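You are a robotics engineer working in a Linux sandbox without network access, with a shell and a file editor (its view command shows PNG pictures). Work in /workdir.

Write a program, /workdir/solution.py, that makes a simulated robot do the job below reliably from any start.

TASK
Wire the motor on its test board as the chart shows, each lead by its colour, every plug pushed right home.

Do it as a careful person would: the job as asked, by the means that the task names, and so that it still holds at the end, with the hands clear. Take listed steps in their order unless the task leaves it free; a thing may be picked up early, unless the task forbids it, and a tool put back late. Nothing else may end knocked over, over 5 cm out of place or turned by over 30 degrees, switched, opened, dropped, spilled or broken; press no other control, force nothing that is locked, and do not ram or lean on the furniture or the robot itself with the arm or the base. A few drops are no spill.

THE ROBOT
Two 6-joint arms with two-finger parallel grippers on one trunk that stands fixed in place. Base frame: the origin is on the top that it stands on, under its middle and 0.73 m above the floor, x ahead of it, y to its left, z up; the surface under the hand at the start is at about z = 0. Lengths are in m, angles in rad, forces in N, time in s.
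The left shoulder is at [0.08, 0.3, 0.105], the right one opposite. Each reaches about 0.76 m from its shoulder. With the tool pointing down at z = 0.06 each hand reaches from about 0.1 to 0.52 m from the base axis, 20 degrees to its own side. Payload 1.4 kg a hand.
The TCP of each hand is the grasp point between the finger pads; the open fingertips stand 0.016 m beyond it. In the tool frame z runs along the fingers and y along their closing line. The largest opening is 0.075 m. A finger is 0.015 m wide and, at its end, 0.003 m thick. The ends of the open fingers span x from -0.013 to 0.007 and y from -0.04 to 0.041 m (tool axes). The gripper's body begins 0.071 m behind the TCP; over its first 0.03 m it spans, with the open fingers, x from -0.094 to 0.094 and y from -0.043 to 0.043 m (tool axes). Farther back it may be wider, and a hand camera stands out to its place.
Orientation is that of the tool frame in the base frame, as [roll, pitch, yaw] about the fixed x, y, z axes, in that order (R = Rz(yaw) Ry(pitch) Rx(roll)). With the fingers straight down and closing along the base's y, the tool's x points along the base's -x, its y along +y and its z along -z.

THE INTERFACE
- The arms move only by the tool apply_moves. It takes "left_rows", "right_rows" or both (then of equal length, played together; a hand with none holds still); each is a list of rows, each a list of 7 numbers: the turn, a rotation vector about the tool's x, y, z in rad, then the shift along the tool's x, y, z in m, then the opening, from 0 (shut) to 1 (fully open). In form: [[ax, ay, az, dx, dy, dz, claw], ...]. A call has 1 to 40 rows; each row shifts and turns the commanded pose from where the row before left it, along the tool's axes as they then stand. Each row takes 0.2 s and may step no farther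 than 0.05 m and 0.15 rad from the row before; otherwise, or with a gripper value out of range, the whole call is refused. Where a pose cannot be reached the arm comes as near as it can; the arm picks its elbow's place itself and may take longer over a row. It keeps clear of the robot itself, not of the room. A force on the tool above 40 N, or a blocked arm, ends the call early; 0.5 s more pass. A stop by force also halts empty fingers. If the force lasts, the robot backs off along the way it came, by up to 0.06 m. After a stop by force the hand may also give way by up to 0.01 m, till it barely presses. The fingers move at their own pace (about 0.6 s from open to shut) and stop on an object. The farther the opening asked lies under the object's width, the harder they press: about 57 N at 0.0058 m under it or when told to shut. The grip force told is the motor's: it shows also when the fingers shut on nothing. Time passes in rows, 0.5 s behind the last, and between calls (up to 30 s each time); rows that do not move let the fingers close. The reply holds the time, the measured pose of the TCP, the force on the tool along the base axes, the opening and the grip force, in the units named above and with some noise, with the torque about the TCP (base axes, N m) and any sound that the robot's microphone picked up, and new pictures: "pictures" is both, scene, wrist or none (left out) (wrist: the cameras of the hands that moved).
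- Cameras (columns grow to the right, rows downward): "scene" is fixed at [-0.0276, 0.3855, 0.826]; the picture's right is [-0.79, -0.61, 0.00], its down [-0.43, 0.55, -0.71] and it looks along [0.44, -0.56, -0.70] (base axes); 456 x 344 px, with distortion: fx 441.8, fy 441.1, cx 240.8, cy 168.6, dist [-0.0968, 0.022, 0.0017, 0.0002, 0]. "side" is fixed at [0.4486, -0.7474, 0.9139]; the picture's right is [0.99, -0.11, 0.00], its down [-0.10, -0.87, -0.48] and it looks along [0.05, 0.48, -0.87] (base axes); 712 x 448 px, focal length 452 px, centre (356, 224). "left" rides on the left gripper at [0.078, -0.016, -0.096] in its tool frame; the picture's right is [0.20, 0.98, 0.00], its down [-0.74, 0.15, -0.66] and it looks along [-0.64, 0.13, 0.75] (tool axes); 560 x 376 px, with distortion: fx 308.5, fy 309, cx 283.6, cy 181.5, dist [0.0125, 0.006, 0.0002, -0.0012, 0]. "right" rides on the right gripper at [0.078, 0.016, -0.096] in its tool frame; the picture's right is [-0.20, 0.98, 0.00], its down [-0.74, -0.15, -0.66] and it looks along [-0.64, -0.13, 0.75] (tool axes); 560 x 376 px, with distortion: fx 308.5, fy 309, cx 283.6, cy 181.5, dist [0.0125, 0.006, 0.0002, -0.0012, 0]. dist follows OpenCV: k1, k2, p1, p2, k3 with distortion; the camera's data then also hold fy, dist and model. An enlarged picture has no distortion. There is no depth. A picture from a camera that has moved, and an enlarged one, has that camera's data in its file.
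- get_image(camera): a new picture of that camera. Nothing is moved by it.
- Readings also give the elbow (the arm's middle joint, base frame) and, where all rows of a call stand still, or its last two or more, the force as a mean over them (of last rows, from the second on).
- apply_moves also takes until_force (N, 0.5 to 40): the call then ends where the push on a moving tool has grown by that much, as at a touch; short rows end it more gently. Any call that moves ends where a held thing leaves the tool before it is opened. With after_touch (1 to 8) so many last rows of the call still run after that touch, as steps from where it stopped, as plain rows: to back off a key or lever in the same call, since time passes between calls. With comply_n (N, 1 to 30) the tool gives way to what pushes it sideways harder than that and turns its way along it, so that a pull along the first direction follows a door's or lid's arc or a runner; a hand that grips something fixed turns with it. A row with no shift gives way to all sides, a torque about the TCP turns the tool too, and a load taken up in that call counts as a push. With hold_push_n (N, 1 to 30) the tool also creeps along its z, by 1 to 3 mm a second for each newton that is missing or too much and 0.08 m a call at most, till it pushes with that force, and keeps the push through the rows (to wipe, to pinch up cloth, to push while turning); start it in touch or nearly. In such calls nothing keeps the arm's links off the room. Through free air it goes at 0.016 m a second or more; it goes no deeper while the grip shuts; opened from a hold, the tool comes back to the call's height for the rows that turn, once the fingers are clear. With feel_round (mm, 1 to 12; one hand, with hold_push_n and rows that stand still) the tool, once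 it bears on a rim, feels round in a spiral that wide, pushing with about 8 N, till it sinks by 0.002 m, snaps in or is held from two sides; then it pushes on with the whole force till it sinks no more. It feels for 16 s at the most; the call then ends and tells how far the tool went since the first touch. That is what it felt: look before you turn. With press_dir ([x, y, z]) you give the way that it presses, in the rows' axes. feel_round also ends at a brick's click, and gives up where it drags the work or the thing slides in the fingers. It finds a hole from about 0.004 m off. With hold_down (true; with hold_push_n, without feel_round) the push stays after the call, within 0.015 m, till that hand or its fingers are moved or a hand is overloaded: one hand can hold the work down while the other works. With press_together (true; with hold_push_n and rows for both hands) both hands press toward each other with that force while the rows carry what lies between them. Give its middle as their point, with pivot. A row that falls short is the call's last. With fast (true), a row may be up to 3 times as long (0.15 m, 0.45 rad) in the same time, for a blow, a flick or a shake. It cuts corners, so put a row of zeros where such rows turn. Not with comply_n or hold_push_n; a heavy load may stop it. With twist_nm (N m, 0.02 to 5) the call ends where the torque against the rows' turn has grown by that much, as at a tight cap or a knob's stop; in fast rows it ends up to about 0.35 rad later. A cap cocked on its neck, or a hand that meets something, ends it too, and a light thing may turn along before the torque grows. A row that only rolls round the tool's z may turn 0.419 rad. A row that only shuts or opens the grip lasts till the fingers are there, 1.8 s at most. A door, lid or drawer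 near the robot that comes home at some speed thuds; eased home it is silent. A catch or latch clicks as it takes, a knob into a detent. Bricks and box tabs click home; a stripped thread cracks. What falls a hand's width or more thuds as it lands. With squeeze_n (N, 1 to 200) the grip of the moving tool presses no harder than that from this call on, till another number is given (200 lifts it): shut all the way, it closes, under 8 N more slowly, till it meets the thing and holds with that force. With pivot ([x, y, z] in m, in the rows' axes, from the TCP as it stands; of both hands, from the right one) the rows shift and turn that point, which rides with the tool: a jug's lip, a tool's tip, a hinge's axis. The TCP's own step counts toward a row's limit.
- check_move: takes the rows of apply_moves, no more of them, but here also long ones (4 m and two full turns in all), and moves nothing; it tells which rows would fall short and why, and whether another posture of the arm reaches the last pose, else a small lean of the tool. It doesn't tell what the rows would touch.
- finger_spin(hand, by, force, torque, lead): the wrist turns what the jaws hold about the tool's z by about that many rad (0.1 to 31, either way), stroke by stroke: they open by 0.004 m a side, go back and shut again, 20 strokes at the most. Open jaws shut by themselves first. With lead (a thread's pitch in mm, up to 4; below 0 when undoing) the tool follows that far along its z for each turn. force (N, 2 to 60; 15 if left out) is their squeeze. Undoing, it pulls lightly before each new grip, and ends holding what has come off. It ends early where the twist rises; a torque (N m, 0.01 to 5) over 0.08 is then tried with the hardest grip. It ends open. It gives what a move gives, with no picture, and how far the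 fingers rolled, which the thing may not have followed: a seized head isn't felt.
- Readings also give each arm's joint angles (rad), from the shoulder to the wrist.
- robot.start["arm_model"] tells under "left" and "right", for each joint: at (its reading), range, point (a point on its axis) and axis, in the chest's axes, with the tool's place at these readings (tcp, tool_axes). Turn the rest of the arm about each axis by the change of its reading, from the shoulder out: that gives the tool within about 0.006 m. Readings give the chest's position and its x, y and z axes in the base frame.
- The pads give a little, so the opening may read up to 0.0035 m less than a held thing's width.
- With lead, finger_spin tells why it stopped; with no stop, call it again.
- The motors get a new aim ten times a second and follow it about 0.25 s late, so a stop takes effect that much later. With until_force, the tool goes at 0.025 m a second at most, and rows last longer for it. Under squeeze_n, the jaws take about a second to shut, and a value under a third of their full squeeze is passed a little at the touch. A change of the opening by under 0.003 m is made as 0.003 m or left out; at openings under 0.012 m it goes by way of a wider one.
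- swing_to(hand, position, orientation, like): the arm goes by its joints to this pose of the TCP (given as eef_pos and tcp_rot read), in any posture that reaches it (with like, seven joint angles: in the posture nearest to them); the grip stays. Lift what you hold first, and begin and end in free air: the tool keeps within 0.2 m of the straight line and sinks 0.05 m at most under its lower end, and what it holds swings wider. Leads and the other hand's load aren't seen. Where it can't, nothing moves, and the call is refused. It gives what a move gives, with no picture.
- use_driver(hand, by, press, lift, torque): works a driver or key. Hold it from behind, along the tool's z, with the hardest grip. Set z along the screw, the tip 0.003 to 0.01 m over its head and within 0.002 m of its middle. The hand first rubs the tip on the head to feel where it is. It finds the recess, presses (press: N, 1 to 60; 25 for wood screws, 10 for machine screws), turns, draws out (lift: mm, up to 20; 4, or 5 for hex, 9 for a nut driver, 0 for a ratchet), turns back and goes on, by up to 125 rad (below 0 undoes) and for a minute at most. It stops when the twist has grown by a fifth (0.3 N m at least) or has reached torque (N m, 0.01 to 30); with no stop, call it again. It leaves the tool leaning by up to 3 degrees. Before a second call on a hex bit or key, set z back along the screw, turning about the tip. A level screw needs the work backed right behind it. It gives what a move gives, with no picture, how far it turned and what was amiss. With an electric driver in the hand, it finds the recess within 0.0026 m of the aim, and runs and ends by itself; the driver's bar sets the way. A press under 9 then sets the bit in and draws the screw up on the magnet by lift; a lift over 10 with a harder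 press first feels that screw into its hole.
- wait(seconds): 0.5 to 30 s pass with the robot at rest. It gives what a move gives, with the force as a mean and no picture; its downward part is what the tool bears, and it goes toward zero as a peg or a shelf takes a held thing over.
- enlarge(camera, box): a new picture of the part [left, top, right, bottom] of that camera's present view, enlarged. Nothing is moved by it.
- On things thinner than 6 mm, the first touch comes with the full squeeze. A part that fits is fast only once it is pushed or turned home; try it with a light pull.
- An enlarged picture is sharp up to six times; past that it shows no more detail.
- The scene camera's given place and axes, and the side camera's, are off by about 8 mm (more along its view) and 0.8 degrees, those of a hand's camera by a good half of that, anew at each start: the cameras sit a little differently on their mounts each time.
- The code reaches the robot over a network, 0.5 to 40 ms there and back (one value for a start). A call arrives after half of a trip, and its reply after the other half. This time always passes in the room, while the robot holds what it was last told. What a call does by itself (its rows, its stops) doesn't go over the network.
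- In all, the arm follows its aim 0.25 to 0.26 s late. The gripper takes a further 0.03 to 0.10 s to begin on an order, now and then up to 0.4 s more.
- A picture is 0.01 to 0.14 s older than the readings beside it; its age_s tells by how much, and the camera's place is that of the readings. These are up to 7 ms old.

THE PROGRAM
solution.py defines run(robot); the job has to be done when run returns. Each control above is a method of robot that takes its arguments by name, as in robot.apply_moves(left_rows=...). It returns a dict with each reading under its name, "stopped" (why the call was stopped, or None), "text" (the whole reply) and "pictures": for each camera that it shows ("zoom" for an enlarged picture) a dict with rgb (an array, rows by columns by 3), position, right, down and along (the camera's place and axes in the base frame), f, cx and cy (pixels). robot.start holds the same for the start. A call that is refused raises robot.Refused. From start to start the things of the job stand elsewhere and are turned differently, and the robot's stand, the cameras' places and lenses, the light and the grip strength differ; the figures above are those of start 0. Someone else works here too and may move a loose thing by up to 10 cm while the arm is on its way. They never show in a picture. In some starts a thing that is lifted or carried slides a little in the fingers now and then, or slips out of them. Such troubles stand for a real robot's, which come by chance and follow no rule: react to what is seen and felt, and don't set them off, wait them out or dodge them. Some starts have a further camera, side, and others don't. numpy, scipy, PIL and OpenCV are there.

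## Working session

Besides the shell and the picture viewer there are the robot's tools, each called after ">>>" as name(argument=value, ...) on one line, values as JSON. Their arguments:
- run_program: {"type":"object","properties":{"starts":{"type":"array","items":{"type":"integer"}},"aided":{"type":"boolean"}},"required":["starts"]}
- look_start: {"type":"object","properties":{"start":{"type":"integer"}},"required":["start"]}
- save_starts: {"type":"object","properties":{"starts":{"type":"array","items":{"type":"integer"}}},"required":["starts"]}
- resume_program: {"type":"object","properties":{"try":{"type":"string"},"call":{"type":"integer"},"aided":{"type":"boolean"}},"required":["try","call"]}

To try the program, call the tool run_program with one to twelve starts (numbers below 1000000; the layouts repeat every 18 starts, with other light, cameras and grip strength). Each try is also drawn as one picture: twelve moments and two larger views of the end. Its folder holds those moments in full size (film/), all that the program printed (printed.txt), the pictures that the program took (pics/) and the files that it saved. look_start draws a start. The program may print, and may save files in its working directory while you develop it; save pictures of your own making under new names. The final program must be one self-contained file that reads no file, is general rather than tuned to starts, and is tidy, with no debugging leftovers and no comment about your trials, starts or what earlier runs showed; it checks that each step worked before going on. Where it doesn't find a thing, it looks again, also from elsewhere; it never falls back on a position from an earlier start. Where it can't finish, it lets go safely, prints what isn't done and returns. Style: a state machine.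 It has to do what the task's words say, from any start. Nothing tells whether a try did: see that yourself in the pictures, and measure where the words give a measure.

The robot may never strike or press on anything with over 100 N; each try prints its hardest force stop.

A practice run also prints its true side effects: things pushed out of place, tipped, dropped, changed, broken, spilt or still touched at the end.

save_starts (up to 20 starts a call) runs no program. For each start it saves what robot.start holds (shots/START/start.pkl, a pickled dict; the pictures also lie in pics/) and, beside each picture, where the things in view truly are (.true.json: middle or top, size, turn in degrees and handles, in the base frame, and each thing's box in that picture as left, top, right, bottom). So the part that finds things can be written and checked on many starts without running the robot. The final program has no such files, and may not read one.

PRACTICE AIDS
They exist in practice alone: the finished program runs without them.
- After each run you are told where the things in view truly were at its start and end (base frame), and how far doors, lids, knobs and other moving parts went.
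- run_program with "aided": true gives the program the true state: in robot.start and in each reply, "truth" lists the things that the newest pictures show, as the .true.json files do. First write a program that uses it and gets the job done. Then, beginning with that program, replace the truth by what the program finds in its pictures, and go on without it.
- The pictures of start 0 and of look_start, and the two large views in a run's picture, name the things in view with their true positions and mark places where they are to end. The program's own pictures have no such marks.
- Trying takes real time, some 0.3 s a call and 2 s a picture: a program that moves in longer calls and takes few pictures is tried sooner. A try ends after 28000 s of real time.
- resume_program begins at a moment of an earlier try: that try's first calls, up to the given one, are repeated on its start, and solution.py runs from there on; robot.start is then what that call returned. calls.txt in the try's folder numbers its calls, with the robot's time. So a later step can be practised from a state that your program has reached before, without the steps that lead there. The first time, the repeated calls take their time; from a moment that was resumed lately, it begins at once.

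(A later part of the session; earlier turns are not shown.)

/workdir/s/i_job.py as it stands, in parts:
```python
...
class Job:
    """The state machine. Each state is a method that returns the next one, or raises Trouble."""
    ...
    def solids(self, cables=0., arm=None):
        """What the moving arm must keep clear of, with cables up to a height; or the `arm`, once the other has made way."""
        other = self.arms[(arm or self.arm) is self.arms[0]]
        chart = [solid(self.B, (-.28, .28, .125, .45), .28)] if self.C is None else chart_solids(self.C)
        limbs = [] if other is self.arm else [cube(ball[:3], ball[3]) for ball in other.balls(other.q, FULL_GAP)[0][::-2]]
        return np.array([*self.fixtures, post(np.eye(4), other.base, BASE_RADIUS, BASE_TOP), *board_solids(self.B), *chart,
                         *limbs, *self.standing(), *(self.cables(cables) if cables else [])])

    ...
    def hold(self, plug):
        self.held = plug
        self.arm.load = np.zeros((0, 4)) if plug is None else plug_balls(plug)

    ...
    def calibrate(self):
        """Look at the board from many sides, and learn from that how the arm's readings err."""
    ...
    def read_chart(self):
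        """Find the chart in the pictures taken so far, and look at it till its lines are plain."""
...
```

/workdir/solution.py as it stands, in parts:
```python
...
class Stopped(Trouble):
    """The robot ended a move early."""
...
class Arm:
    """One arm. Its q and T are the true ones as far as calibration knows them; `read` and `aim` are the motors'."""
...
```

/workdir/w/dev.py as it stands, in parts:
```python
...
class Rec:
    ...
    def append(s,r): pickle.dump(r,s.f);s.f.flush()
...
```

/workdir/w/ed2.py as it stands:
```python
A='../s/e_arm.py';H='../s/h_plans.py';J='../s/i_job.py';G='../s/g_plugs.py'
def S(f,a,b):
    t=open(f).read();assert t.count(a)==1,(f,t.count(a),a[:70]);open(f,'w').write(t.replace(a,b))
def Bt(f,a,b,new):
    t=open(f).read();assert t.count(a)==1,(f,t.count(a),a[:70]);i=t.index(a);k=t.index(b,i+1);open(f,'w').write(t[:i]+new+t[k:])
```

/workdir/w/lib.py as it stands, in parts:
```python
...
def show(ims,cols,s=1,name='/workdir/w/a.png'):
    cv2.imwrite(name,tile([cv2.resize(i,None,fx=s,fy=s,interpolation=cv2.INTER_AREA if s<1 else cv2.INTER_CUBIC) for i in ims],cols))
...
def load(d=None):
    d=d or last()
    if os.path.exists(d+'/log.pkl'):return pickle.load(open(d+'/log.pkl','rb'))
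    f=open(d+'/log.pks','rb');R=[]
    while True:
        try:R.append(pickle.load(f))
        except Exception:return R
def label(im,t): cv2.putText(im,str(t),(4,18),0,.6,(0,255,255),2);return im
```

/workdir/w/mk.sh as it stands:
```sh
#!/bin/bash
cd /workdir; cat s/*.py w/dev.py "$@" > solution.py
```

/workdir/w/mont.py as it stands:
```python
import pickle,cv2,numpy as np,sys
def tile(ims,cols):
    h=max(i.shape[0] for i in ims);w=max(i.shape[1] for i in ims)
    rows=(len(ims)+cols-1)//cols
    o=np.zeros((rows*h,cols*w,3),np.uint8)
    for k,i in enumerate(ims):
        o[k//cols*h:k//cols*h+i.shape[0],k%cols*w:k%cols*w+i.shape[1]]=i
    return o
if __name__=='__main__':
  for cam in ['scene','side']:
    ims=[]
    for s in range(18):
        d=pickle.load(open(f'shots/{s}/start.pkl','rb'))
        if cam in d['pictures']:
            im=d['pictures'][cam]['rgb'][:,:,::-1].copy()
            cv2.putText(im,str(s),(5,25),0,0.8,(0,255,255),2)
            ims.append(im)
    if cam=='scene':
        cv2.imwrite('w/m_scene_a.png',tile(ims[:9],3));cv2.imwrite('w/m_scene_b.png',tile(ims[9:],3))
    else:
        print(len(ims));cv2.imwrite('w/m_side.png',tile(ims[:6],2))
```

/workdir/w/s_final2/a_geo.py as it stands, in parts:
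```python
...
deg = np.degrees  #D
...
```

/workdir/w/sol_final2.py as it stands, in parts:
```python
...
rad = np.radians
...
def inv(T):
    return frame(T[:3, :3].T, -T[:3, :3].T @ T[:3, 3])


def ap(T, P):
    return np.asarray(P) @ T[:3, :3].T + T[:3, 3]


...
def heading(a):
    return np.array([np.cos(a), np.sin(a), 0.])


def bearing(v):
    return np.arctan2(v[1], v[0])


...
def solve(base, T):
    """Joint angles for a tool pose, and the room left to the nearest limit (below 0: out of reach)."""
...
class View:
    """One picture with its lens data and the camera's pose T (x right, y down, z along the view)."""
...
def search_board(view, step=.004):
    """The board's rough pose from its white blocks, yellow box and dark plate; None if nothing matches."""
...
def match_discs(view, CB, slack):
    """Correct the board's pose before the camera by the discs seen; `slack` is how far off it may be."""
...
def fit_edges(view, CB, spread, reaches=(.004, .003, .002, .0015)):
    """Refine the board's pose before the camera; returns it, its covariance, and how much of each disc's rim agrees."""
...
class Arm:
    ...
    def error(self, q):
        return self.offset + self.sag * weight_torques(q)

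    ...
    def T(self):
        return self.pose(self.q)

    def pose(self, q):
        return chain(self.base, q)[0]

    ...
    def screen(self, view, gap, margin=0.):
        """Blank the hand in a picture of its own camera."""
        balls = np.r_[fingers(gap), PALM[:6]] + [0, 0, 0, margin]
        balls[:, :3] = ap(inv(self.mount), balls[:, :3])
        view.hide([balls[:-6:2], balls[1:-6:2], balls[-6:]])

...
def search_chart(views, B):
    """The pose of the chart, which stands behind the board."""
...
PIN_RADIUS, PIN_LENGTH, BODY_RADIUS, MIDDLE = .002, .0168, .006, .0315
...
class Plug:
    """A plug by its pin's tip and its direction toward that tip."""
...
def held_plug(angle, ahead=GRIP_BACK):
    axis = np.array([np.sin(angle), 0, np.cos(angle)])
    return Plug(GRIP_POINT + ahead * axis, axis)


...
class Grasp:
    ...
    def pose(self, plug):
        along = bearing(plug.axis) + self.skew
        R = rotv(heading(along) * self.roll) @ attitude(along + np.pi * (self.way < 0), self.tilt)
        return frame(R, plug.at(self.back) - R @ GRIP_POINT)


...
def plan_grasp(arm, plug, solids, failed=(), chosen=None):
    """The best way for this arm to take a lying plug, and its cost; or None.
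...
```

View /workdir/runs/066_start218/film.png

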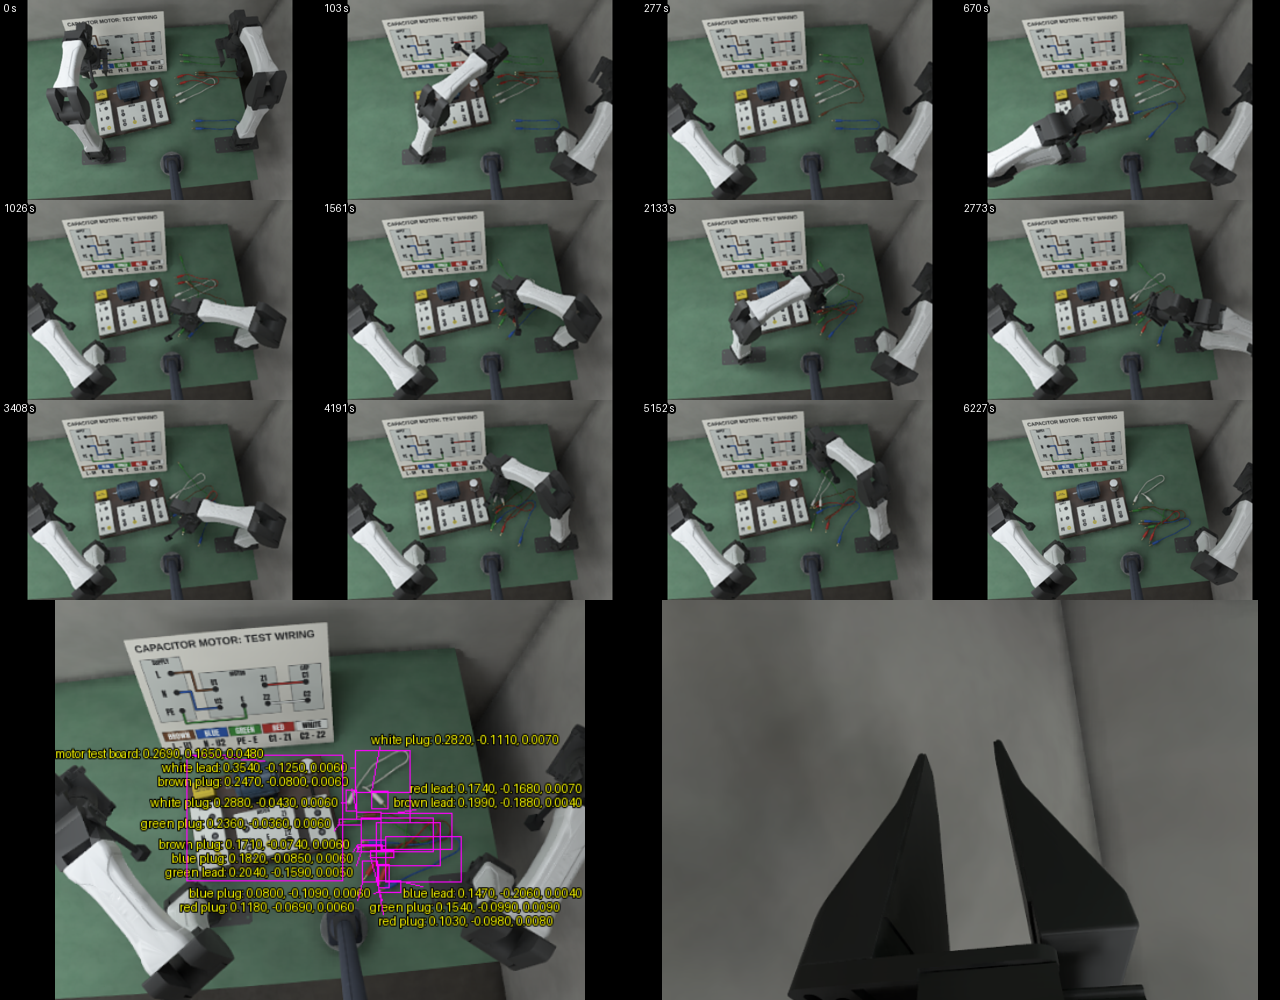

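```bash
cd /workdir; ls runs/066_start218/pics | grep png | sort -n | head -60 | tr '\n' ' ' | sed 's/.png//g; s/_zoom/z/g; s/_left/l/g; s/_right/r/g'; cat s/c_board.py
```

```text
000l 000r 000_scene 000_side 001_scene 012l 015l 019l 023l 027l 030l 034l 038l 041l 045l 049l 053l 057l 061l 065l 069l 072l 077l 078z 082l 083z 105l 109l 118r 121r 124r 128r 131r 134r 138r 141r 144r 148r 149z 152r 153z 180l 188r 189z 192r 193z 216l 225r 226z 229r 230z 255l 263r 264z 267r 268z 290l 298r 299z 302r 

# --------------------------------------------------------------- the board
# Its own axes: x from the supply block to the capacitor's block, y from the sockets to the motor.
TOP, DISC = .05, .008
SOCKETS = dict(L=(-.1090, .0097), N=(-.1090, -.0354), PE=(-.1090, -.0805), U1=(-.0377, -.0354), U2=(-.0377, -.0805),
               E=(.0069, -.0805), Z1=(.0516, -.0354), Z2=(.0516, -.0805), C1=(.1258, -.0354), C2=(.1258, -.0805))
BLOCKS = [(-.1561, -.0863, -.1054, .0449), (-.0608, .0742, -.1054, .0047), (.0977, .1544, -.1054, .0047)]
PLATE, MAINS = (-.165, .165, -.115, .115), (-.146, -.097, .062, .102)
MOTOR, SHAFT, CAPACITOR = (-.048, .06, .03, .11), (-.072, -.04, .065, .075), (.125, .067)
HOLES = np.array([(x, y, TOP) for x, y in SOCKETS.values()])


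def inside(P, box, margin=0.):
    x, y = P[..., 0], P[..., 1]
    return (x > box[0] - margin) & (x < box[1] + margin) & (y > box[2] - margin) & (y < box[3] + margin)


def search_board(view, step=.004):
    """The board's rough pose from its white blocks, yellow box and dark plate; None if nothing matches."""
    G = grid(-.15, .95, -.8, .8, step, TOP)
    top = view.sample(view.pixels(G), cv2.GaussianBlur(view.rgb, (0, 0), .7))
    bright = np.nan_to_num(top).min(-1)
    maps = [(likeness(top, 'white') * ramp(bright, 70, 130)).astype(np.float32), likeness(top, 'yellow'), likeness(top, 'wood')]
    T = grid(-.22, .2201, -.22, .2201, step, 0)
    best = (0, None)
    for yaw in rad(np.arange(0, 360, 4)):
        P = T @ rotv(UP * yaw)
        blocks = sum(inside(P, b) for b in BLOCKS) > 0
        rim = ~blocks & (sum(inside(P, b, .03) for b in BLOCKS) > 0)
        box, plate = inside(P, MAINS), inside(P, PLATE) & ~blocks
        blocks, rim, box, plate = (mask / mask.sum() for mask in (blocks, rim, box, plate))
        masks = blocks - rim, .4 * box, .6 * (plate - blocks)
        score = sum(cv2.filter2D(m, -1, k.astype(np.float32), borderType=cv2.BORDER_CONSTANT) for m, k in zip(maps, masks))
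        i = np.unravel_index(score.argmax(), score.shape)
        if score[i] > best[0]:
            best = (score[i], flat(*G[i][:2], yaw))
    return best[1]


def find_discs(view, CB, step=.0015):
    """Socket discs (dark in blue on a white block) near the board as expected, in the board's plane."""
    G = grid(-.24, .24, -.2, .12, step, TOP)
    top = view.sample(view.project(ap(CB, G)))
    blue = np.nan_to_num(top[..., 2])
    K = grid(-.012, .0121, -.012, .0121, step, 0)
    r, angle = np.hypot(K[..., 0], K[..., 1]), np.arctan2(K[..., 1], K[..., 0])

    def mean(mask):
        return cv2.filter2D(blue, -1, (mask / mask.sum()).astype(np.float32))

    sectors = [np.cos(angle - k * np.pi / 3) > .86 for k in range(6)]
    within = np.max([mean((r > .003) & (r < .0062) & s) for s in sectors], 0)
    around = np.sort([mean((r > .0095) & (r < .012) & s) for s in sectors], 0)[1]
    score = cv2.GaussianBlur((around - within) / (around + within + 20), (0, 0), 1.)
    peaks = (score == ndi.maximum_filter(score, 11)) & (score > .14)
    order = np.argsort(-score[peaks])[:16]
    return G[peaks][order], cv2.blur(likeness(top, 'yellow'), (7, 7))[peaks][order] > .3


def match_discs(view, CB, slack):
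    """Correct the board's pose before the camera by the discs seen; `slack` is how far off it may be."""
    found, yellow = find_discs(view, CB)
    seen, holes = found[:, :2] @ [1, 1j], HOLES[:, :2] @ [1, 1j]
    alike = np.array([name in ('PE', 'E') for name in SOCKETS])[:, None] == yellow
    pairs, best = np.argwhere(alike), (2.2, None)
    for n, (a, i) in enumerate(pairs):
        for b, j in pairs[n + 1:]:
            if a == b or i == j or abs(seen[i] - holes[a]) > 1.5 * slack:
                continue
            turn = (seen[j] - seen[i]) / (holes[b] - holes[a])
            if abs(turn - 1) > 4 * slack:
                continue
            miss = np.where(alike, np.abs((seen[i] + turn * (holes - holes[a]))[:, None] - seen), 1)
            score = np.clip(1 - (miss.min(1) / .012) ** 2, 0, 1).sum() - .5 * (abs(seen[i] - holes[a]) / slack) ** 2
            if score > best[0]:
                best = (score, miss)
    if best[1] is None:
        return None
    used = best[1].min(1) < .012
    rays = unit(ap(CB, found[best[1].argmin(1)[used]]))

    def misses(x):
        P = ap(twist(x) @ CB, HOLES[used])
        return np.r_[np.cross(rays, P).ravel() / .001, x / (slack * np.array([.4, .4, .4, 1.6, 1.6, 1.6]))]

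    return twist(least_squares(misses, np.zeros(6), loss='soft_l1', x_scale=.01).x) @ CB


def board_edges():
    """Points on the rims of discs and blocks, their normals toward the white side, and their socket or -1."""
    rows = []
    for k, hole in enumerate(HOLES):
        rows += [(hole + DISC * heading(a), heading(a), k) for a in np.arange(20) * np.pi / 10]
    for x0, x1, y0, y1 in BLOCKS:
        corners = np.array([(x0, y0, TOP), (x1, y0, TOP), (x1, y1, TOP), (x0, y1, TOP)]) - .0009 * UP
        for p, q in zip(corners, np.roll(corners, -1, 0)):
            count = int(np.linalg.norm(q - p) / .008)
            rows += [(p + (q - p) * (i + .5) / count, np.cross(UP, unit(q - p)), -1) for i in range(count)]
    return [np.array(column) for column in zip(*rows)]


EDGE, EDGE_NORMAL, EDGE_SOCKET = board_edges()


def steepest(profiles, places, width):
    """Where each profile rises most steeply, and its values on both sides of that place."""
    step, count = places[1] - places[0], len(places)
    w = max(1, int(round(width / step)))
    slope = ndi.gaussian_filter1d(profiles, .6 * w, axis=1, order=1)
    i, n = slope[:, w + 1:-w - 1].argmax(1) + w + 1, np.arange(len(profiles))
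    a, b, c = slope[n, i - 1], slope[n, i], slope[n, i + 1]
    where = places[i] + step * np.clip(.5 * (a - c) / np.minimum(a - 2 * b + c, -1e-6), -1, 1)
    return where, profiles[n, np.maximum(i - 2 * w, 0)], profiles[n, np.minimum(i + 2 * w, count - 1)]


def trace_edges(view, CB, reach):
    """How far each rim point lies off along its normal in the picture, and whether it is seen."""
    places = np.linspace(-reach - .0012, reach + .0012, 41)
    blue = view.sample(view.project(ap(CB, EDGE[:, None] + EDGE_NORMAL[:, None] * places[:, None])))[..., 2]
    seen = np.isfinite(blue).all(1)
    off, dark, light = steepest(np.nan_to_num(blue), places, .0008)
    contrast = (light - dark) / (light + dark + 10)
    seen &= contrast > np.where(EDGE_SOCKET >= 0, .2, .08)
    if seen.any():
        seen &= light > .5 * np.percentile(light[seen], 70)
    return off, seen


def fit_edges(view, CB, spread, reaches=(.004, .003, .002, .0015)):
    """Refine the board's pose before the camera; returns it, its covariance, and how much of each disc's rim agrees."""
    prior, firm = CB, np.diag(1 / (spread * np.array([1, 1, 1, 4, 4, 4])) ** 2)
    for reach in reaches:
        off, seen = trace_edges(view, CB, reach)
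        rays = ap(CB, EDGE + EDGE_NORMAL * off[:, None])[seen]
        for _ in range(5):
            P = ap(CB, EDGE[seen])
            planes = unit(np.cross(rays, np.cross(UP, EDGE_NORMAL[seen]) @ CB[:3, :3].T))
            miss, J = (P * planes).sum(1), np.c_[planes, np.cross(P, planes)]
            noise = np.maximum(.6 * P[:, 2] / view.f[0], .0002)
            weight = np.where(EDGE_SOCKET[seen] >= 0, 1, .3) / noise ** 2 / (1 + (miss / (noise * reach / .001)) ** 2) ** 2
            moved = CB @ inv(prior)
            pull = firm @ np.r_[moved[:3, 3], logr(moved[:3, :3])]
            covariance = np.linalg.inv(J.T @ (J * weight[:, None]) + firm)
            CB = twist(-covariance @ (J.T @ (weight * miss) + pull)) @ CB
    agreeing = EDGE_SOCKET[seen][np.abs(miss) < 1.5 * noise]
    return CB, covariance, np.bincount(agreeing[agreeing >= 0], minlength=len(HOLES)) / 20
```

```bash
cd /workdir; echo 'STOP=4;LIMIT=200' > w/o4.py; bash w/mk.sh w/o4.py
```

```text
(no output)
```

>>> run_program(starts=[218])

```text
start 218: the program ran to its end; ended at 259 s after 202 calls; force stops 0; side effects: tb brown lead a is still touched; picture: runs/067_start218/film.png
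truly, at the start (base frame, m): brown lead middle [0.399, -0.294, 0.002]; brown plug middle [0.405, -0.181, 0.006], turned -6.0 degrees; brown plug middle [0.418, -0.183, 0.006], turned 173.0 degrees; blue lead middle [0.151, -0.247, 0.002]; blue plug middle [0.144, -0.132, 0.006], turned -3.0 degrees; blue plug middle [0.18, -0.135, 0.006], turned -3.0 degrees; green lead middle [0.482, -0.227, 0.002]; green plug middle [0.485, -0.115, 0.006], turned 164.0 degrees; green plug middle [0.52, -0.116, 0.006], turned 165.0 degrees; red lead middle [0.381, -0.189, 0.004]; red plug middle [0.371, -0.085, 0.006], turned 11.0 degrees; red plug middle [0.406, -0.076, 0.006], turned -162.0 degrees; white lead middle [0.34, -0.169, 0.002]; white plug middle [0.279, -0.072, 0.006], turned 29.0 degrees; white plug middle [0.312, -0.058, 0.006], turned 26.0 degrees; wiring chart middle [0.539, 0.192, 0.133], turned -90.0 degrees
truly, at the end (base frame, m): brown lead middle [0.279, 0.221, 0.052]; brown plug middle [0.229, 0.197, 0.061], turned 95.0 degrees; brown plug middle [0.303, 0.386, 0.01], turned 18.0 degrees; blue lead middle [0.151, -0.247, 0.002]; blue plug middle [0.144, -0.132, 0.006], turned -3.0 degrees; blue plug middle [0.18, -0.135, 0.006], turned -3.0 degrees; green lead middle [0.482, -0.227, 0.002]; green plug middle [0.485, -0.115, 0.006], turned 164.0 degrees; green plug middle [0.52, -0.116, 0.006], turned 165.0 degrees; red lead middle [0.341, -0.157, 0.005]; red plug middle [0.389, -0.062, 0.006], turned 166.0 degrees; red plug middle [0.413, -0.075, 0.006], turned -6.0 degrees; white lead middle [0.327, -0.165, 0.002]; white plug middle [0.277, -0.062, 0.006], turned 33.0 degrees; white plug middle [0.31, -0.05, 0.006], turned 22.0 degrees; motor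 test board middle [0.269, 0.165, 0.048], turned -82.0 degrees
```

```bash
cd /workdir; cut -c1-220 runs/067_start218/log.txt; grep -h '^cal\|^chart' runs/06[01]_*/log.txt | cut -c1-130
```

```text
find_board None None call 0
cal left 9 0 0 [-0.655 -0.42  -0.659 -2.014  0.816 -1.306] [0.278 0.162] -82.64838205614521
read_chart None None call 34
chart 0 [0.544 0.187 0.   ] -90.44060806992441 {'brown': ['L', 'U1'], 'blue': ['N', 'U2'], 'green': ['PE', 'E'], 'red': ['Z1', 'C1'], 'white': ['Z2', 'C2']} False
choose None None call 37
seek brown U1 call 37
plan brown U1 call 69
  plan left [0.363 0.081 0.006] 161 1.7 1 [  0. -10.  35.] 96
approach brown U1 call 69
  lying True [ 5.653  3.705 -0.   ] 2 1.73 fit [ 0.653 -1.64  -2.808] [1.516 0.421] 0.66
pick brown U1 call 73
  lying True [-4.301  1.611  2.808] -2 1.75 fit [ 1.445 -4.289 -3.615] [ 0.891 -0.53 ] 0.57
  gap 0.02 [-1.198 -3.406 -7.26 ] 0.013 -3.5
  narrow 0.0149 [-1.587 -1.998 -6.873] -1.1 [-1.3, 3.7, 4.0]
  grip 0.0102 [ 0.813  1.155 16.207] 125
rear brown U1 call 89
  hold ('U1',) left 29 0.94
lay brown U1 call 89
  laid [ 0.24  -0.06   0.006] 25
choose brown U1 call 99
seek brown U1 call 99
plan brown U1 call 102
  plan left [ 0.239 -0.061  0.006] -173 1.94 1 [0. 0. 0.] 4
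approach brown U1 call 102
  lying True [-1.309 -1.913  0.   ] -2 1.96 fit [ 0.124  0.838 -1.69 ] [0.994 0.346] 0.75
pick brown U1 call 106
  lying True [-0.5    0.404  1.69 ] 0 1.91 fit [ 0.366 -0.772 -2.24 ] [ 0.498 -0.299] 0.76
  gap 0.028 [ 1.14  -0.765  0.061] 0.041 -6.2
  grip 0.0106 [-3.687  1.845  9.842] 89
rear brown U1 call 119
  hold ('U1',) left 29 0.94
  site [ 0.156 -0.089  0.028] 180 [66.    23.264]
  wall [0.5 1.8]
  arc 3.3:50+23/26 2.3:43+24/35 2.1:43+18/37 2.8:40+18/36 3.4:36+18/36 3.6:15+16/30
  held [15.377  0.352 41.802] [36.073  0.264] 1.0
hoist brown U1 call 147
  spot [-0.36  0.04  0.  ]
hover brown U1 call 173
  plugging left 1.29 -40
  held [15.621  0.201 41.449] [36.711 -0.233] 0.99
  joint [15.208  0.369 42.387] [36.945 -0.01 ] 1.01
aim brown U1 call 179
  board [-0.318 -0.438  0.141] [-0.147  0.08  -0.046] 0 0 0 10 7 10 10 10 9 10
  aimed [ 0.1 -0.3 -2.  -0.2 -0.8 -0.2]
enter brown U1 call 184
  entry [-0.8 -0.4  2.2] [-0.2  0.6  3.3] [-0.2 -0.8  5.2] N [-0.1 -1.4 11.4 -1.1 -0.2  0.7]
press brown U1 call 192
  press 9:13.9/10.3 11.5:14.7/13.0 14:19.6/14.5* 16.5:20.0/20.6* [ 1.2 -3.  20.  -1.7 -1.6  0.6]
cpu 33.12769718
cal left 9 0.72 True [-0.258 -0.604 -0.535 -2.404  0.978  0.508] [0.276 0.177] -84.46810230873842
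chart 0.82 [0.544 0.218 0.   ] -93.63542703083161 {'brown': ['L', 'U1'], 'blue': ['N', 'U2'], 'green': ['PE', 'E'], 'red': ['Z1', 
cal left 8 0.93 True [ 0.269 -0.325  0.11   3.088 -0.007  0.689] [0.261 0.17 ] -82.70857446806801
chart 0.83 [0.562 0.154 0.   ] -89.12570177353324 {'brown': ['L', 'U1'], 'blue': ['N', 'U2'], 'green': ['PE', 'E'], 'red': ['Z1', 
cal left 9 0.99 False [-0.179  0.074 -0.636 -3.419 -0.814  0.427] [0.269 0.166] -84.33480151466637
chart 0.79 [0.569 0.154 0.   ] -84.79316775077102 {'brown': ['L', 'U1'], 'blue': ['N', 'U2'], 'green': ['PE', 'E'], 'red': ['Z1', 
cal left 8 0.57 True [-0.268 -0.515 -0.078  0.826  0.278  5.053] [0.277 0.17 ] -87.202176019452
chart 0.82 [0.562 0.146 0.   ] -97.74459944985914 {'brown': ['L', 'U1'], 'blue': ['N', 'U2'], 'green': ['PE', 'E'], 'red': ['Z1', 
cal right 9 0.68 True [-0.011 -0.438 -0.431  0.363 -0.397 -0.322] [ 0.352 -0.16 ] -48.32506338903078
chart 0.84 [0.5   0.051 0.   ] -47.40833091682147 {'brown': ['L', 'U1'], 'blue': ['N', 'U2'], 'green': ['E', 'PE'], 'red': ['Z1', 
cal left 9 0.79 True [ 0.776 -0.204 -0.67  -0.255  0.486  4.196] [0.332 0.138] -84.04127935310807
chart 0.85 [0.607 0.128 0.   ] -93.6669703113059 {'brown': ['L', 'U1'], 'blue': ['N', 'U2'], 'green': ['PE', 'E'], 'red': ['Z1', '
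cal right 8 0.83 True [ 0.266 -0.16  -0.794 -1.122  1.081 -1.536] [0.329 0.135] -84.24808960830819
cal left 8 1.01 True [ 0.615 -0.144 -0.536  0.775 -2.221 -1.838] [0.34  0.116] -92.43955595913931
chart 0.83 [0.625 0.084 0.   ] -87.39752736198808 {'brown': ['L', 'U1'], 'blue': ['N', 'U2'], 'green': ['E', 'PE'], 'red': ['Z1', 
cal right 9 0.82 True [-0.53  -0.432 -0.298  0.095  1.361 -1.598] [0.343 0.12 ] -92.46095500000743
cal left 8 0.82 True [-0.348 -0.084 -0.937 -0.891 -0.086 -0.155] [0.298 0.133] -90.88168117727662
chart 0.73 [0.576 0.13  0.   ] -88.13148376064866 {'brown': ['L', 'U1'], 'blue': ['N', 'U2'], 'green': ['PE', 'E'], 'red': ['Z1', 
cal left 9 0.67 True [ 0.804 -0.243 -0.632 -0.219  2.267  2.739] [0.309 0.13 ] -86.84365924897577
chart 0.84 [0.594 0.161 0.   ] -92.34405408223168 {'brown': ['L', 'U1'], 'blue': ['N', 'U2'], 'green': ['PE', 'E'], 'red': ['Z1', 
cal right 10 0.77 True [ 0.023  0.138 -0.856  1.085 -0.355 -4.985] [0.3   0.121] -87.71591282151641
```

```bash
cd /workdir; cat s/b_view.py | sed -n 1,50p; cat runs/066_start218/pics/012_left.json; echo; cat > w/t98.py <<'EOF'
from lib import *
P=print
d='/workdir/runs/066_start218/pics/'
def pic(n):
    j=json.load(open(d+n+'.json'));j['rgb']=cv2.imread(d+n+'.png')[...,::-1];return j
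names=[f'{n:03d}_left' for n in (12,15,19,23,27,30,34,38,41,45,49,53,57,61,65,69,72)]
show([label(cv2.imread(d+n+'.png'),n) for n in ['001_scene']+names],5,.5)
EOF
cd w; python3 t98.py; sed -n 1,70p ../runs/066_start218/calls.txt | awk '{printf "%s:%s ",$1,substr($4,1,3)}'
```

```text
# ---------------------------------------------------------------- pictures
class View:
    """One picture with its lens data and the camera's pose T (x right, y down, z along the view)."""

    def __init__(self, picture):
        self.rgb = self.whole = np.asarray(picture['rgb']).astype(np.float32)
        self.size = np.array(self.rgb.shape[1::-1])
        self.f = np.array([picture['f'], picture.get('fy', picture['f'])])
        self.centre = np.array([picture['cx'], picture['cy']])
        self.dist = np.array(picture.get('dist', np.zeros(5)), float)
        axes = np.c_[picture['right'], picture['down'], picture['along']]
        self.T = frame(Rot.from_matrix(axes).as_matrix(), picture['position'])

    def project(self, P):
        """Pixels of points that are given in the camera's axes; far outside for those not ahead of it."""
        n = P[..., :2] / np.maximum(P[..., 2:], 1e-3)
        x, y = np.moveaxis(np.clip(n, -1.5, 1.5), -1, 0)
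        r, (k1, k2, p1, p2, k3) = x * x + y * y, self.dist
        g = 1 + r * (k1 + r * (k2 + r * k3))
        bent = np.stack([x * g + 2 * p1 * x * y + p2 * (r + 2 * x * x), y * g + p1 * (r + 2 * y * y) + 2 * p2 * x * y], -1)
        return np.where(P[..., 2:] > .01, self.centre + self.f * bent, -1e3)

    def pixels(self, P):
        return self.project(ap(inv(self.T), P))

    def rays(self, uv):
        lens = np.array([[self.f[0], 0, self.centre[0]], [0, self.f[1], self.centre[1]], [0, 0, 1]])
        flat_points = cv2.undistortPoints(np.reshape(uv, (-1, 1, 2)).astype(float), lens, self.dist)[:, 0]
        return unit(np.c_[flat_points, np.ones(len(flat_points))]) @ self.T[:3, :3].T

    def hide(self, groups):
        """Blank what lies behind groups of balls (place in the camera's axes and radius)."""
        mask = np.zeros(self.rgb.shape[:2], np.uint8)
        for balls in groups:
            rim = balls[:, None, :3] + balls[:, None, 3:] * np.array([heading(a) for a in np.arange(8) * np.pi / 4])
            cv2.fillConvexPoly(mask, cv2.convexHull(self.project(rim[rim[..., 2] > .01]).astype(np.int32)), 1)
        self.rgb = np.where(mask[..., None] > 0, np.float32(np.nan), self.whole)

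    def holds(self, uv, margin=0):
        return ((uv >= margin) & (uv <= self.size - 1 - margin)).all(-1)

    def sample(self, uv, image=None):
        """Colours at a two-dimensional array of pixels; NaN outside the picture."""
        uv = uv.astype(np.float32)
        return cv2.remap(self.rgb if image is None else image, uv[..., 0], uv[..., 1], cv2.INTER_LINEAR,
                         borderMode=cv2.BORDER_CONSTANT, borderValue=(np.nan,) * 4)


{"position": [0.093, 0.3061, 0.2437], "right": [0.7818, 0.619, -0.0745], "down": [0.3029, -0.2728, 0.9131], "along": [0.5449, -0.7364, -0.4008], "f": 308.5, "cx": 283.6, "cy": 181.5, "fy": 309.0, "dist": [0.0125, 0.006, 0.0002, -0.0012, 0], "model": "radial", "age_s": 0.014}
1:get 2:swi 3:che 4:app 5:che 6:app 7:swi 8:che 9:app 10:get 11:che 12:app 13:get 14:che 15:app 16:get 17:che 18:app 19:get 20:che 21:app 22:get 23:che 24:app 25:get 26:che 27:app 28:get 29:che 30:app 31:get 32:che 33:app 34:get 35:che 36:app 37:get 38:che 39:app 40:get 41:che 42:app 43:get 44:che 45:app 46:get 47:che 48:app 49:get 50:che 51:app 52:get 53:che 54:app 55:get 56:che 57:app 58:get 59:swi 60:che 61:app 62:get 63:enl 64:che 65:app 66:get 67:enl 68:che 69:app 70:che 
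```

View /workdir/w/a.png

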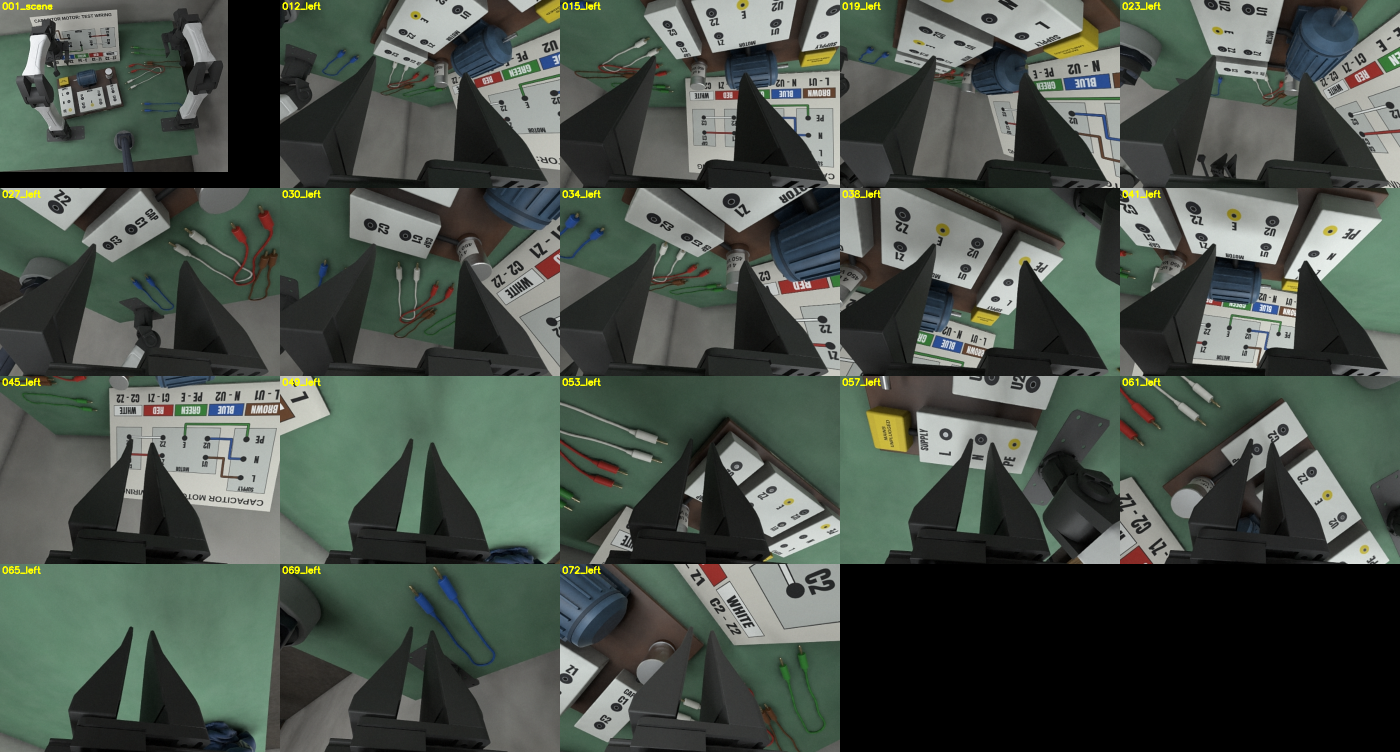

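```bash
cd /workdir; cat > w/t98.py <<'EOF'
from lib import *
P=print
d='/workdir/runs/066_start218/pics/'
def pic(n):
    j=json.load(open(d+n+'.json'));j['rgb']=cv2.imread(d+n+'.png')[...,::-1];return j
class Rb: start=pickle.load(open('/workdir/shots/2/start.pkl','rb'));Refused=Exception
job=Job(Rb);arm=job.arm=job.worker=job.arms[0]
def look(n):
    v=View(pic(f'{n:03d}_left'));arm.read=solve(arm.base,v.T@inv(arm.given_mount))[0];v.T=arm.T@arm.mount;arm.screen(v,arm.span);return v
B=start=search_board(View(pic('001_scene')));print(B[:3,3],deg(bearing(B[:,0])))
sights,views=[],[]
for n in (12,15,19,23,27,30,34,38,41):
    view=look(n);views.append((arm.read,view))
    CB=match_discs(view,inv(view.T)@B,.06 if len(sights)<3 else .025)
    if CB is not None:
        CB,cov,rims=fit_edges(view,CB,.01);print(n,rims)
        if (rims>.6).sum()>=3:
            sights.append((arm.read,view,CB,cov));B=calibrate(arm,sights,start,.015);print('  ',B[:3,3],deg(bearing(B[:,0])),deg(arm.offset))
for read,view in views:view.T=arm.pose(read+arm.error(read+arm.offset))@arm.mount
vs=[v for _,v in views]
C=search_chart(vs,B);print('chart',ap(C,[0,.0965,0]),deg(bearing(C[:,0])),(inv(B)@C)[:2,3])
arm.span=.015;v=look(45)
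C=search_chart(vs+[v],B);print('chart',ap(C,[0,.0965,0]),deg(bearing(C[:,0])),(inv(B)@C)[:2,3],read_chart([v],C),read_chart(vs+[v],C))
job.B,job.C=B,C
pickle.dump((B,C,arm.offset,arm.sag,arm.mount),open('/workdir/w/t98.pkl','wb'))
EOF
cd w; python3 t98.py; grep -n 'swing_to' ../runs/066_start218/calls.txt | head -8
```

```text
[0.266 0.152 0.   ] -84.00000000000003
12 [0. 0. 0. 1. 0. 1. 1. 1. 1. 1.]
   [0.2738 0.1588 0.    ] -84.71774252876114 [-0.1192 -0.1953 -0.5501 -2.5679 -0.0668  0.4194]
15 [1.  0.7 0.  1.  0.  0.7 1.  1.  1.  1. ]
   [0.278  0.1613 0.    ] -83.92015474783354 [-0.3924 -0.2197 -0.4203 -2.3802  0.4109 -0.2008]
19 [1.   1.   0.   1.   1.   1.   0.8  0.95 0.   0.85]
   [0.2784 0.1631 0.    ] -82.7146220818094 [-0.6727 -0.3871 -0.6421 -2.0073  0.8451 -1.415 ]
23 [0.  0.  0.  1.  0.7 1.  1.  1.  1.  1. ]
   [0.2777 0.1627 0.    ] -82.6972524944659 [-0.6569 -0.4141 -0.6318 -2.0172  0.8239 -1.4754]
27 [0. 0. 0. 0. 0. 0. 0. 1. 1. 1.]
   [0.2781 0.1618 0.    ] -82.77700684561259 [-0.6296 -0.401  -0.6449 -2.0197  0.8022 -1.4797]
34 [0. 0. 0. 0. 0. 0. 1. 0. 1. 1.]
   [0.2782 0.162  0.    ] -82.62260550031543 [-0.6657 -0.372  -0.665  -2.0305  0.8436 -1.6294]
38 [1.   1.   0.65 1.   1.   1.   1.   1.   0.   0.  ]
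   [0.2782 0.1623 0.    ] -82.70643218908235 [-0.6558 -0.4076 -0.6652 -2.0369  0.8354 -1.3648]
41 [0.   1.   1.   1.   1.   1.   1.   1.   1.   0.45]
   [0.2783 0.1622 0.    ] -82.6983999069311 [-0.6565 -0.4343 -0.6499 -2.0517  0.8407 -1.3953]
chart [0.5468 0.1867 0.    ] -90.94899215681495 [-0.004  0.174]
chart [0.5525 0.1879 0.    ] -91.86572462902427 [-0.006  0.18 ] None {'brown': ['L', 'U1'], 'blue': ['N', 'U2'], 'green': ['PE', 'E'], 'red': ['Z1', 'C1'], 'white': ['Z2', 'C2']}
2:2 2.8 s swing_to
7:7 9.2 s swing_to
59:59 102.9 s swing_to
83:83 132.4 s swing_to
147:147 223.9 s swing_to
186:186 287.5 s swing_to
413:413 635.0 s swing_to
421:421 646.9 s swing_to
```

```bash
cd /workdir; sed -n 68,95p runs/066_start218/calls.txt | awk '{printf "%s:%s:%s ",$1,$2,substr($4,1,3)}'; echo; cat > w/t99.py <<'EOF'
from lib import *
P=print
class Rb: start=pickle.load(open('/workdir/shots/2/start.pkl','rb'));Refused=Exception
job=Job(Rb);arm=job.arm=job.worker=job.arms[0]
job.B,job.C,arm.offset,arm.sag,arm.mount=pickle.load(open('/workdir/w/t98.pkl','rb'))
ax=job.B[:3,:3]@heading(rad(-173));pl=Plug(ap(job.B,[.239,-.061,.006])+MIDDLE*ax,ax)
for held in (None,held_plug(rad(125))):
    job.hold(held);print(plan_grasp(arm,pl,job.solids())[1])
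EOF
cd w; python3 t99.py; cd ..; grep -l 'passed its limit' runs/*/log.txt runs/*/printed.txt | tr '\n' ' '; grep -h -B6 'passed its limit' runs/0[56]*/log.txt | cut -c1-170 | tail -70
```

```text
68:110.6:che 69:111.7:app 70:111.7:che 71:112.7:app 72:112.7:che 73:114.8:app 74:116.4:app 75:118.1:app 76:118.2:che 77:120.7:app 78:125.0:che 79:128.3:app 80:128.4:che 81:130.3:app 82:131.2:app 83:132.4:swi 84:132.5:che 85:136.6:app 86:136.6:get 87:137.4:che 88:141.1:app 89:141.1:get 90:146.0:che 91:150.0:app 92:150.0:che 93:153.8:app 94:154.1:che 95:159.0:app 
3.5
inf
runs/039_start6/log.txt runs/040_start12/log.txt runs/042_start1/log.txt runs/042_start11/log.txt runs/049_start26/log.txt runs/049_start31/log.txt runs/049_start46/log.txt runs/052_start41/log.txt runs/052_start47/log.txt runs/052_start54/log.txt runs/052_start64/log.txt runs/052_start71/log.txt runs/052_start82/log.txt runs/052_start89/log.txt runs/054_start107/log.txt runs/055_start2/printed.txt runs/063_start216/printed.txt runs/066_start218/printed.txt find_board  None call 0
TROUBLE a move was stopped: stopped in row 10 (left hand): the force on the tool passed its limit at 40 N (the readings are from after the stop); the commanded pose is no
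--
find_board  None call 0
TROUBLE a move was stopped: stopped in row 15 (right hand): the arm was blocked (forearm on something outside); the commanded pose is now the measured one
find_board  None call 8
TROUBLE a move was stopped: stopped in row 7 (right hand): the force on the tool passed its limit at 44 N (the readings are from after the stop); the commanded pose is no
find_board  None call 16
TROUBLE a move was stopped: stopped in row 4 (right hand): the force on the tool passed its limit at 40 N (the readings are from after the stop); the commanded pose is no
finish  None call 23
TROUBLE a move was stopped: stopped in row 6 (right hand): the force on the tool passed its limit at 44 N (the readings are from after the stop); the commanded pose is no
--
find_board  None call 0
TROUBLE a move was stopped: stopped in row 11 (left hand): the force on the tool passed its limit at 40 N (the readings are from after the stop); the commanded pose is no
find_board  None call 8
TROUBLE a move was stopped: stopped in row 9 (left hand): the force on the tool passed its limit at 40 N (the readings are from after the stop); the commanded pose is now
find_board  None call 16
TROUBLE a move was stopped: stopped in row 6 (left hand): the force on the tool passed its limit at 40 N (the readings are from after the stop); the commanded pose is now
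--
find_board  None call 0
TROUBLE a move was stopped: stopped in row 14 (right hand): the arm was blocked; the commanded pose is now the measured one
find_board  None call 8
TROUBLE a move was stopped: stopped in row 7 (right hand): the force on the tool passed its limit at 44 N (the readings are from after the stop); the commanded pose is no
find_board  None call 16
TROUBLE a move was stopped: stopped in row 7 (right hand): the force on the tool passed its limit at 40 N (the readings are from after the stop); the commanded pose is no
finish  None call 24
TROUBLE a move was stopped: stopped in row 6 (right hand): the force on the tool passed its limit at 42 N (the readings are from after the stop); the commanded pose is no
--
find_board  None call 0
TROUBLE a move was stopped: stopped in row 14 (right hand): the arm was blocked; the commanded pose is now the measured one
find_board  None call 8
TROUBLE a move was stopped: stopped in row 7 (right hand): the force on the tool passed its limit at 40 N (the readings are from after the stop); the commanded pose is no
find_board  None call 16
TROUBLE a move was stopped: stopped in row 7 (right hand): the arm was blocked (forearm on something outside); the commanded pose is now the measured one
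finish  None call 24
TROUBLE a move was stopped: stopped in row 4 (right hand): the force on the tool passed its limit at 40 N (the readings are from after the stop); the commanded pose is no
--
find_board  None call 0
TROUBLE a move was stopped: stopped in row 14 (right hand): the force on the tool passed its limit at 40 N (the readings are from after the stop); the commanded pose is n
find_board  None call 8
TROUBLE a move was stopped: stopped in row 7 (right hand): the force on the tool passed its limit at 43 N (the readings are from after the stop); the commanded pose is no
find_board  None call 16
TROUBLE a move was stopped: stopped in row 7 (right hand): the force on the tool passed its limit at 43 N (the readings are from after the stop); the commanded pose is no
finish  None call 24
TROUBLE a move was stopped: stopped in row 6 (right hand): the force on the tool passed its limit at 42 N (the readings are from after the stop); the commanded pose is no
--
find_board  None call 0
TROUBLE a move was stopped: stopped in row 14 (right hand): the arm was blocked (hand on something outside); the commanded pose is now the measured one
find_board  None call 8
TROUBLE a move was stopped: stopped in row 5 (right hand): the force on the tool passed its limit at 40 N (the readings are from after the stop); the commanded pose is no
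find_board  None call 15
TROUBLE a move was stopped: stopped in row 6 (right hand): the force on the tool passed its limit at 40 N (the readings are from after the stop); the commanded pose is no
--
  plan left [-0.191  0.083  0.006] 104 1.81 -1 [  0. -15.  -5.] 125
approach blue N call 766
  lying True [-3.878 -2.978  0.   ] 0 2.01 fit [ 1.887  0.008 -2.396] [ 0.951 -1.262] 0.78
pick blue N call 770
  lying True [-1.589  0.625  2.396] -1 2.02 fit [ 1.725 -0.549 -2.279] [ 1.26  -1.399] 0.73
  gap 0.028 [-1.634 -5.312 -7.068] 0.406 -6.8
TROUBLE a move was stopped: stopped in row 1 (left hand): the force on the tool passed its limit at 40 N (the readings are from after the stop); the commanded pose is now
```

```bash
cd /workdir; cat > w/e.py <<'EOF'
from ed2 import *
S(J,'''        if self.arm.gap == 0:
            return self.open_up
''','''        if (self.held or self.arm.gap == 0) and state != self.open_up:
            return self.open_up
        self.hold(None)
''')
EOF
cd w && python3 e.py; cat > o5.py <<'EOF'
STOP=40;LIMIT=2600
import sys
_send3=Arm.send
RNG=np.random.default_rng(int(time.time()*1000)%100000);SEEN={}
def _send4(self,aims,*a,**k):
    f=sys._getframe(1);names=[]
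    while f and f.f_code.co_name!='run':
        names.append(f'{f.f_code.co_name}:{f.f_lineno}');f=f.f_back
    key=tuple(names[-2:]);SEEN[key]=SEEN.get(key,0)+1
    if RNG.random()<(.045 if SEEN[key]<=10 else .01) and len(TROUBLES)<11:
        late=RNG.random()<.6
        if late:_send3(self,aims,*a,**k)
        self.aim=None
        raise Stopped(f'INJECTED {"after" if late else "before"} '+' '.join(names[::-1]))
    return _send3(self,aims,*a,**k)
Arm.send=_send4
EOF
cd ..; bash w/mk.sh w/o5.py; python3 -c "import ast;ast.parse(open('solution.py').read())"
```

```text
(no output)
```

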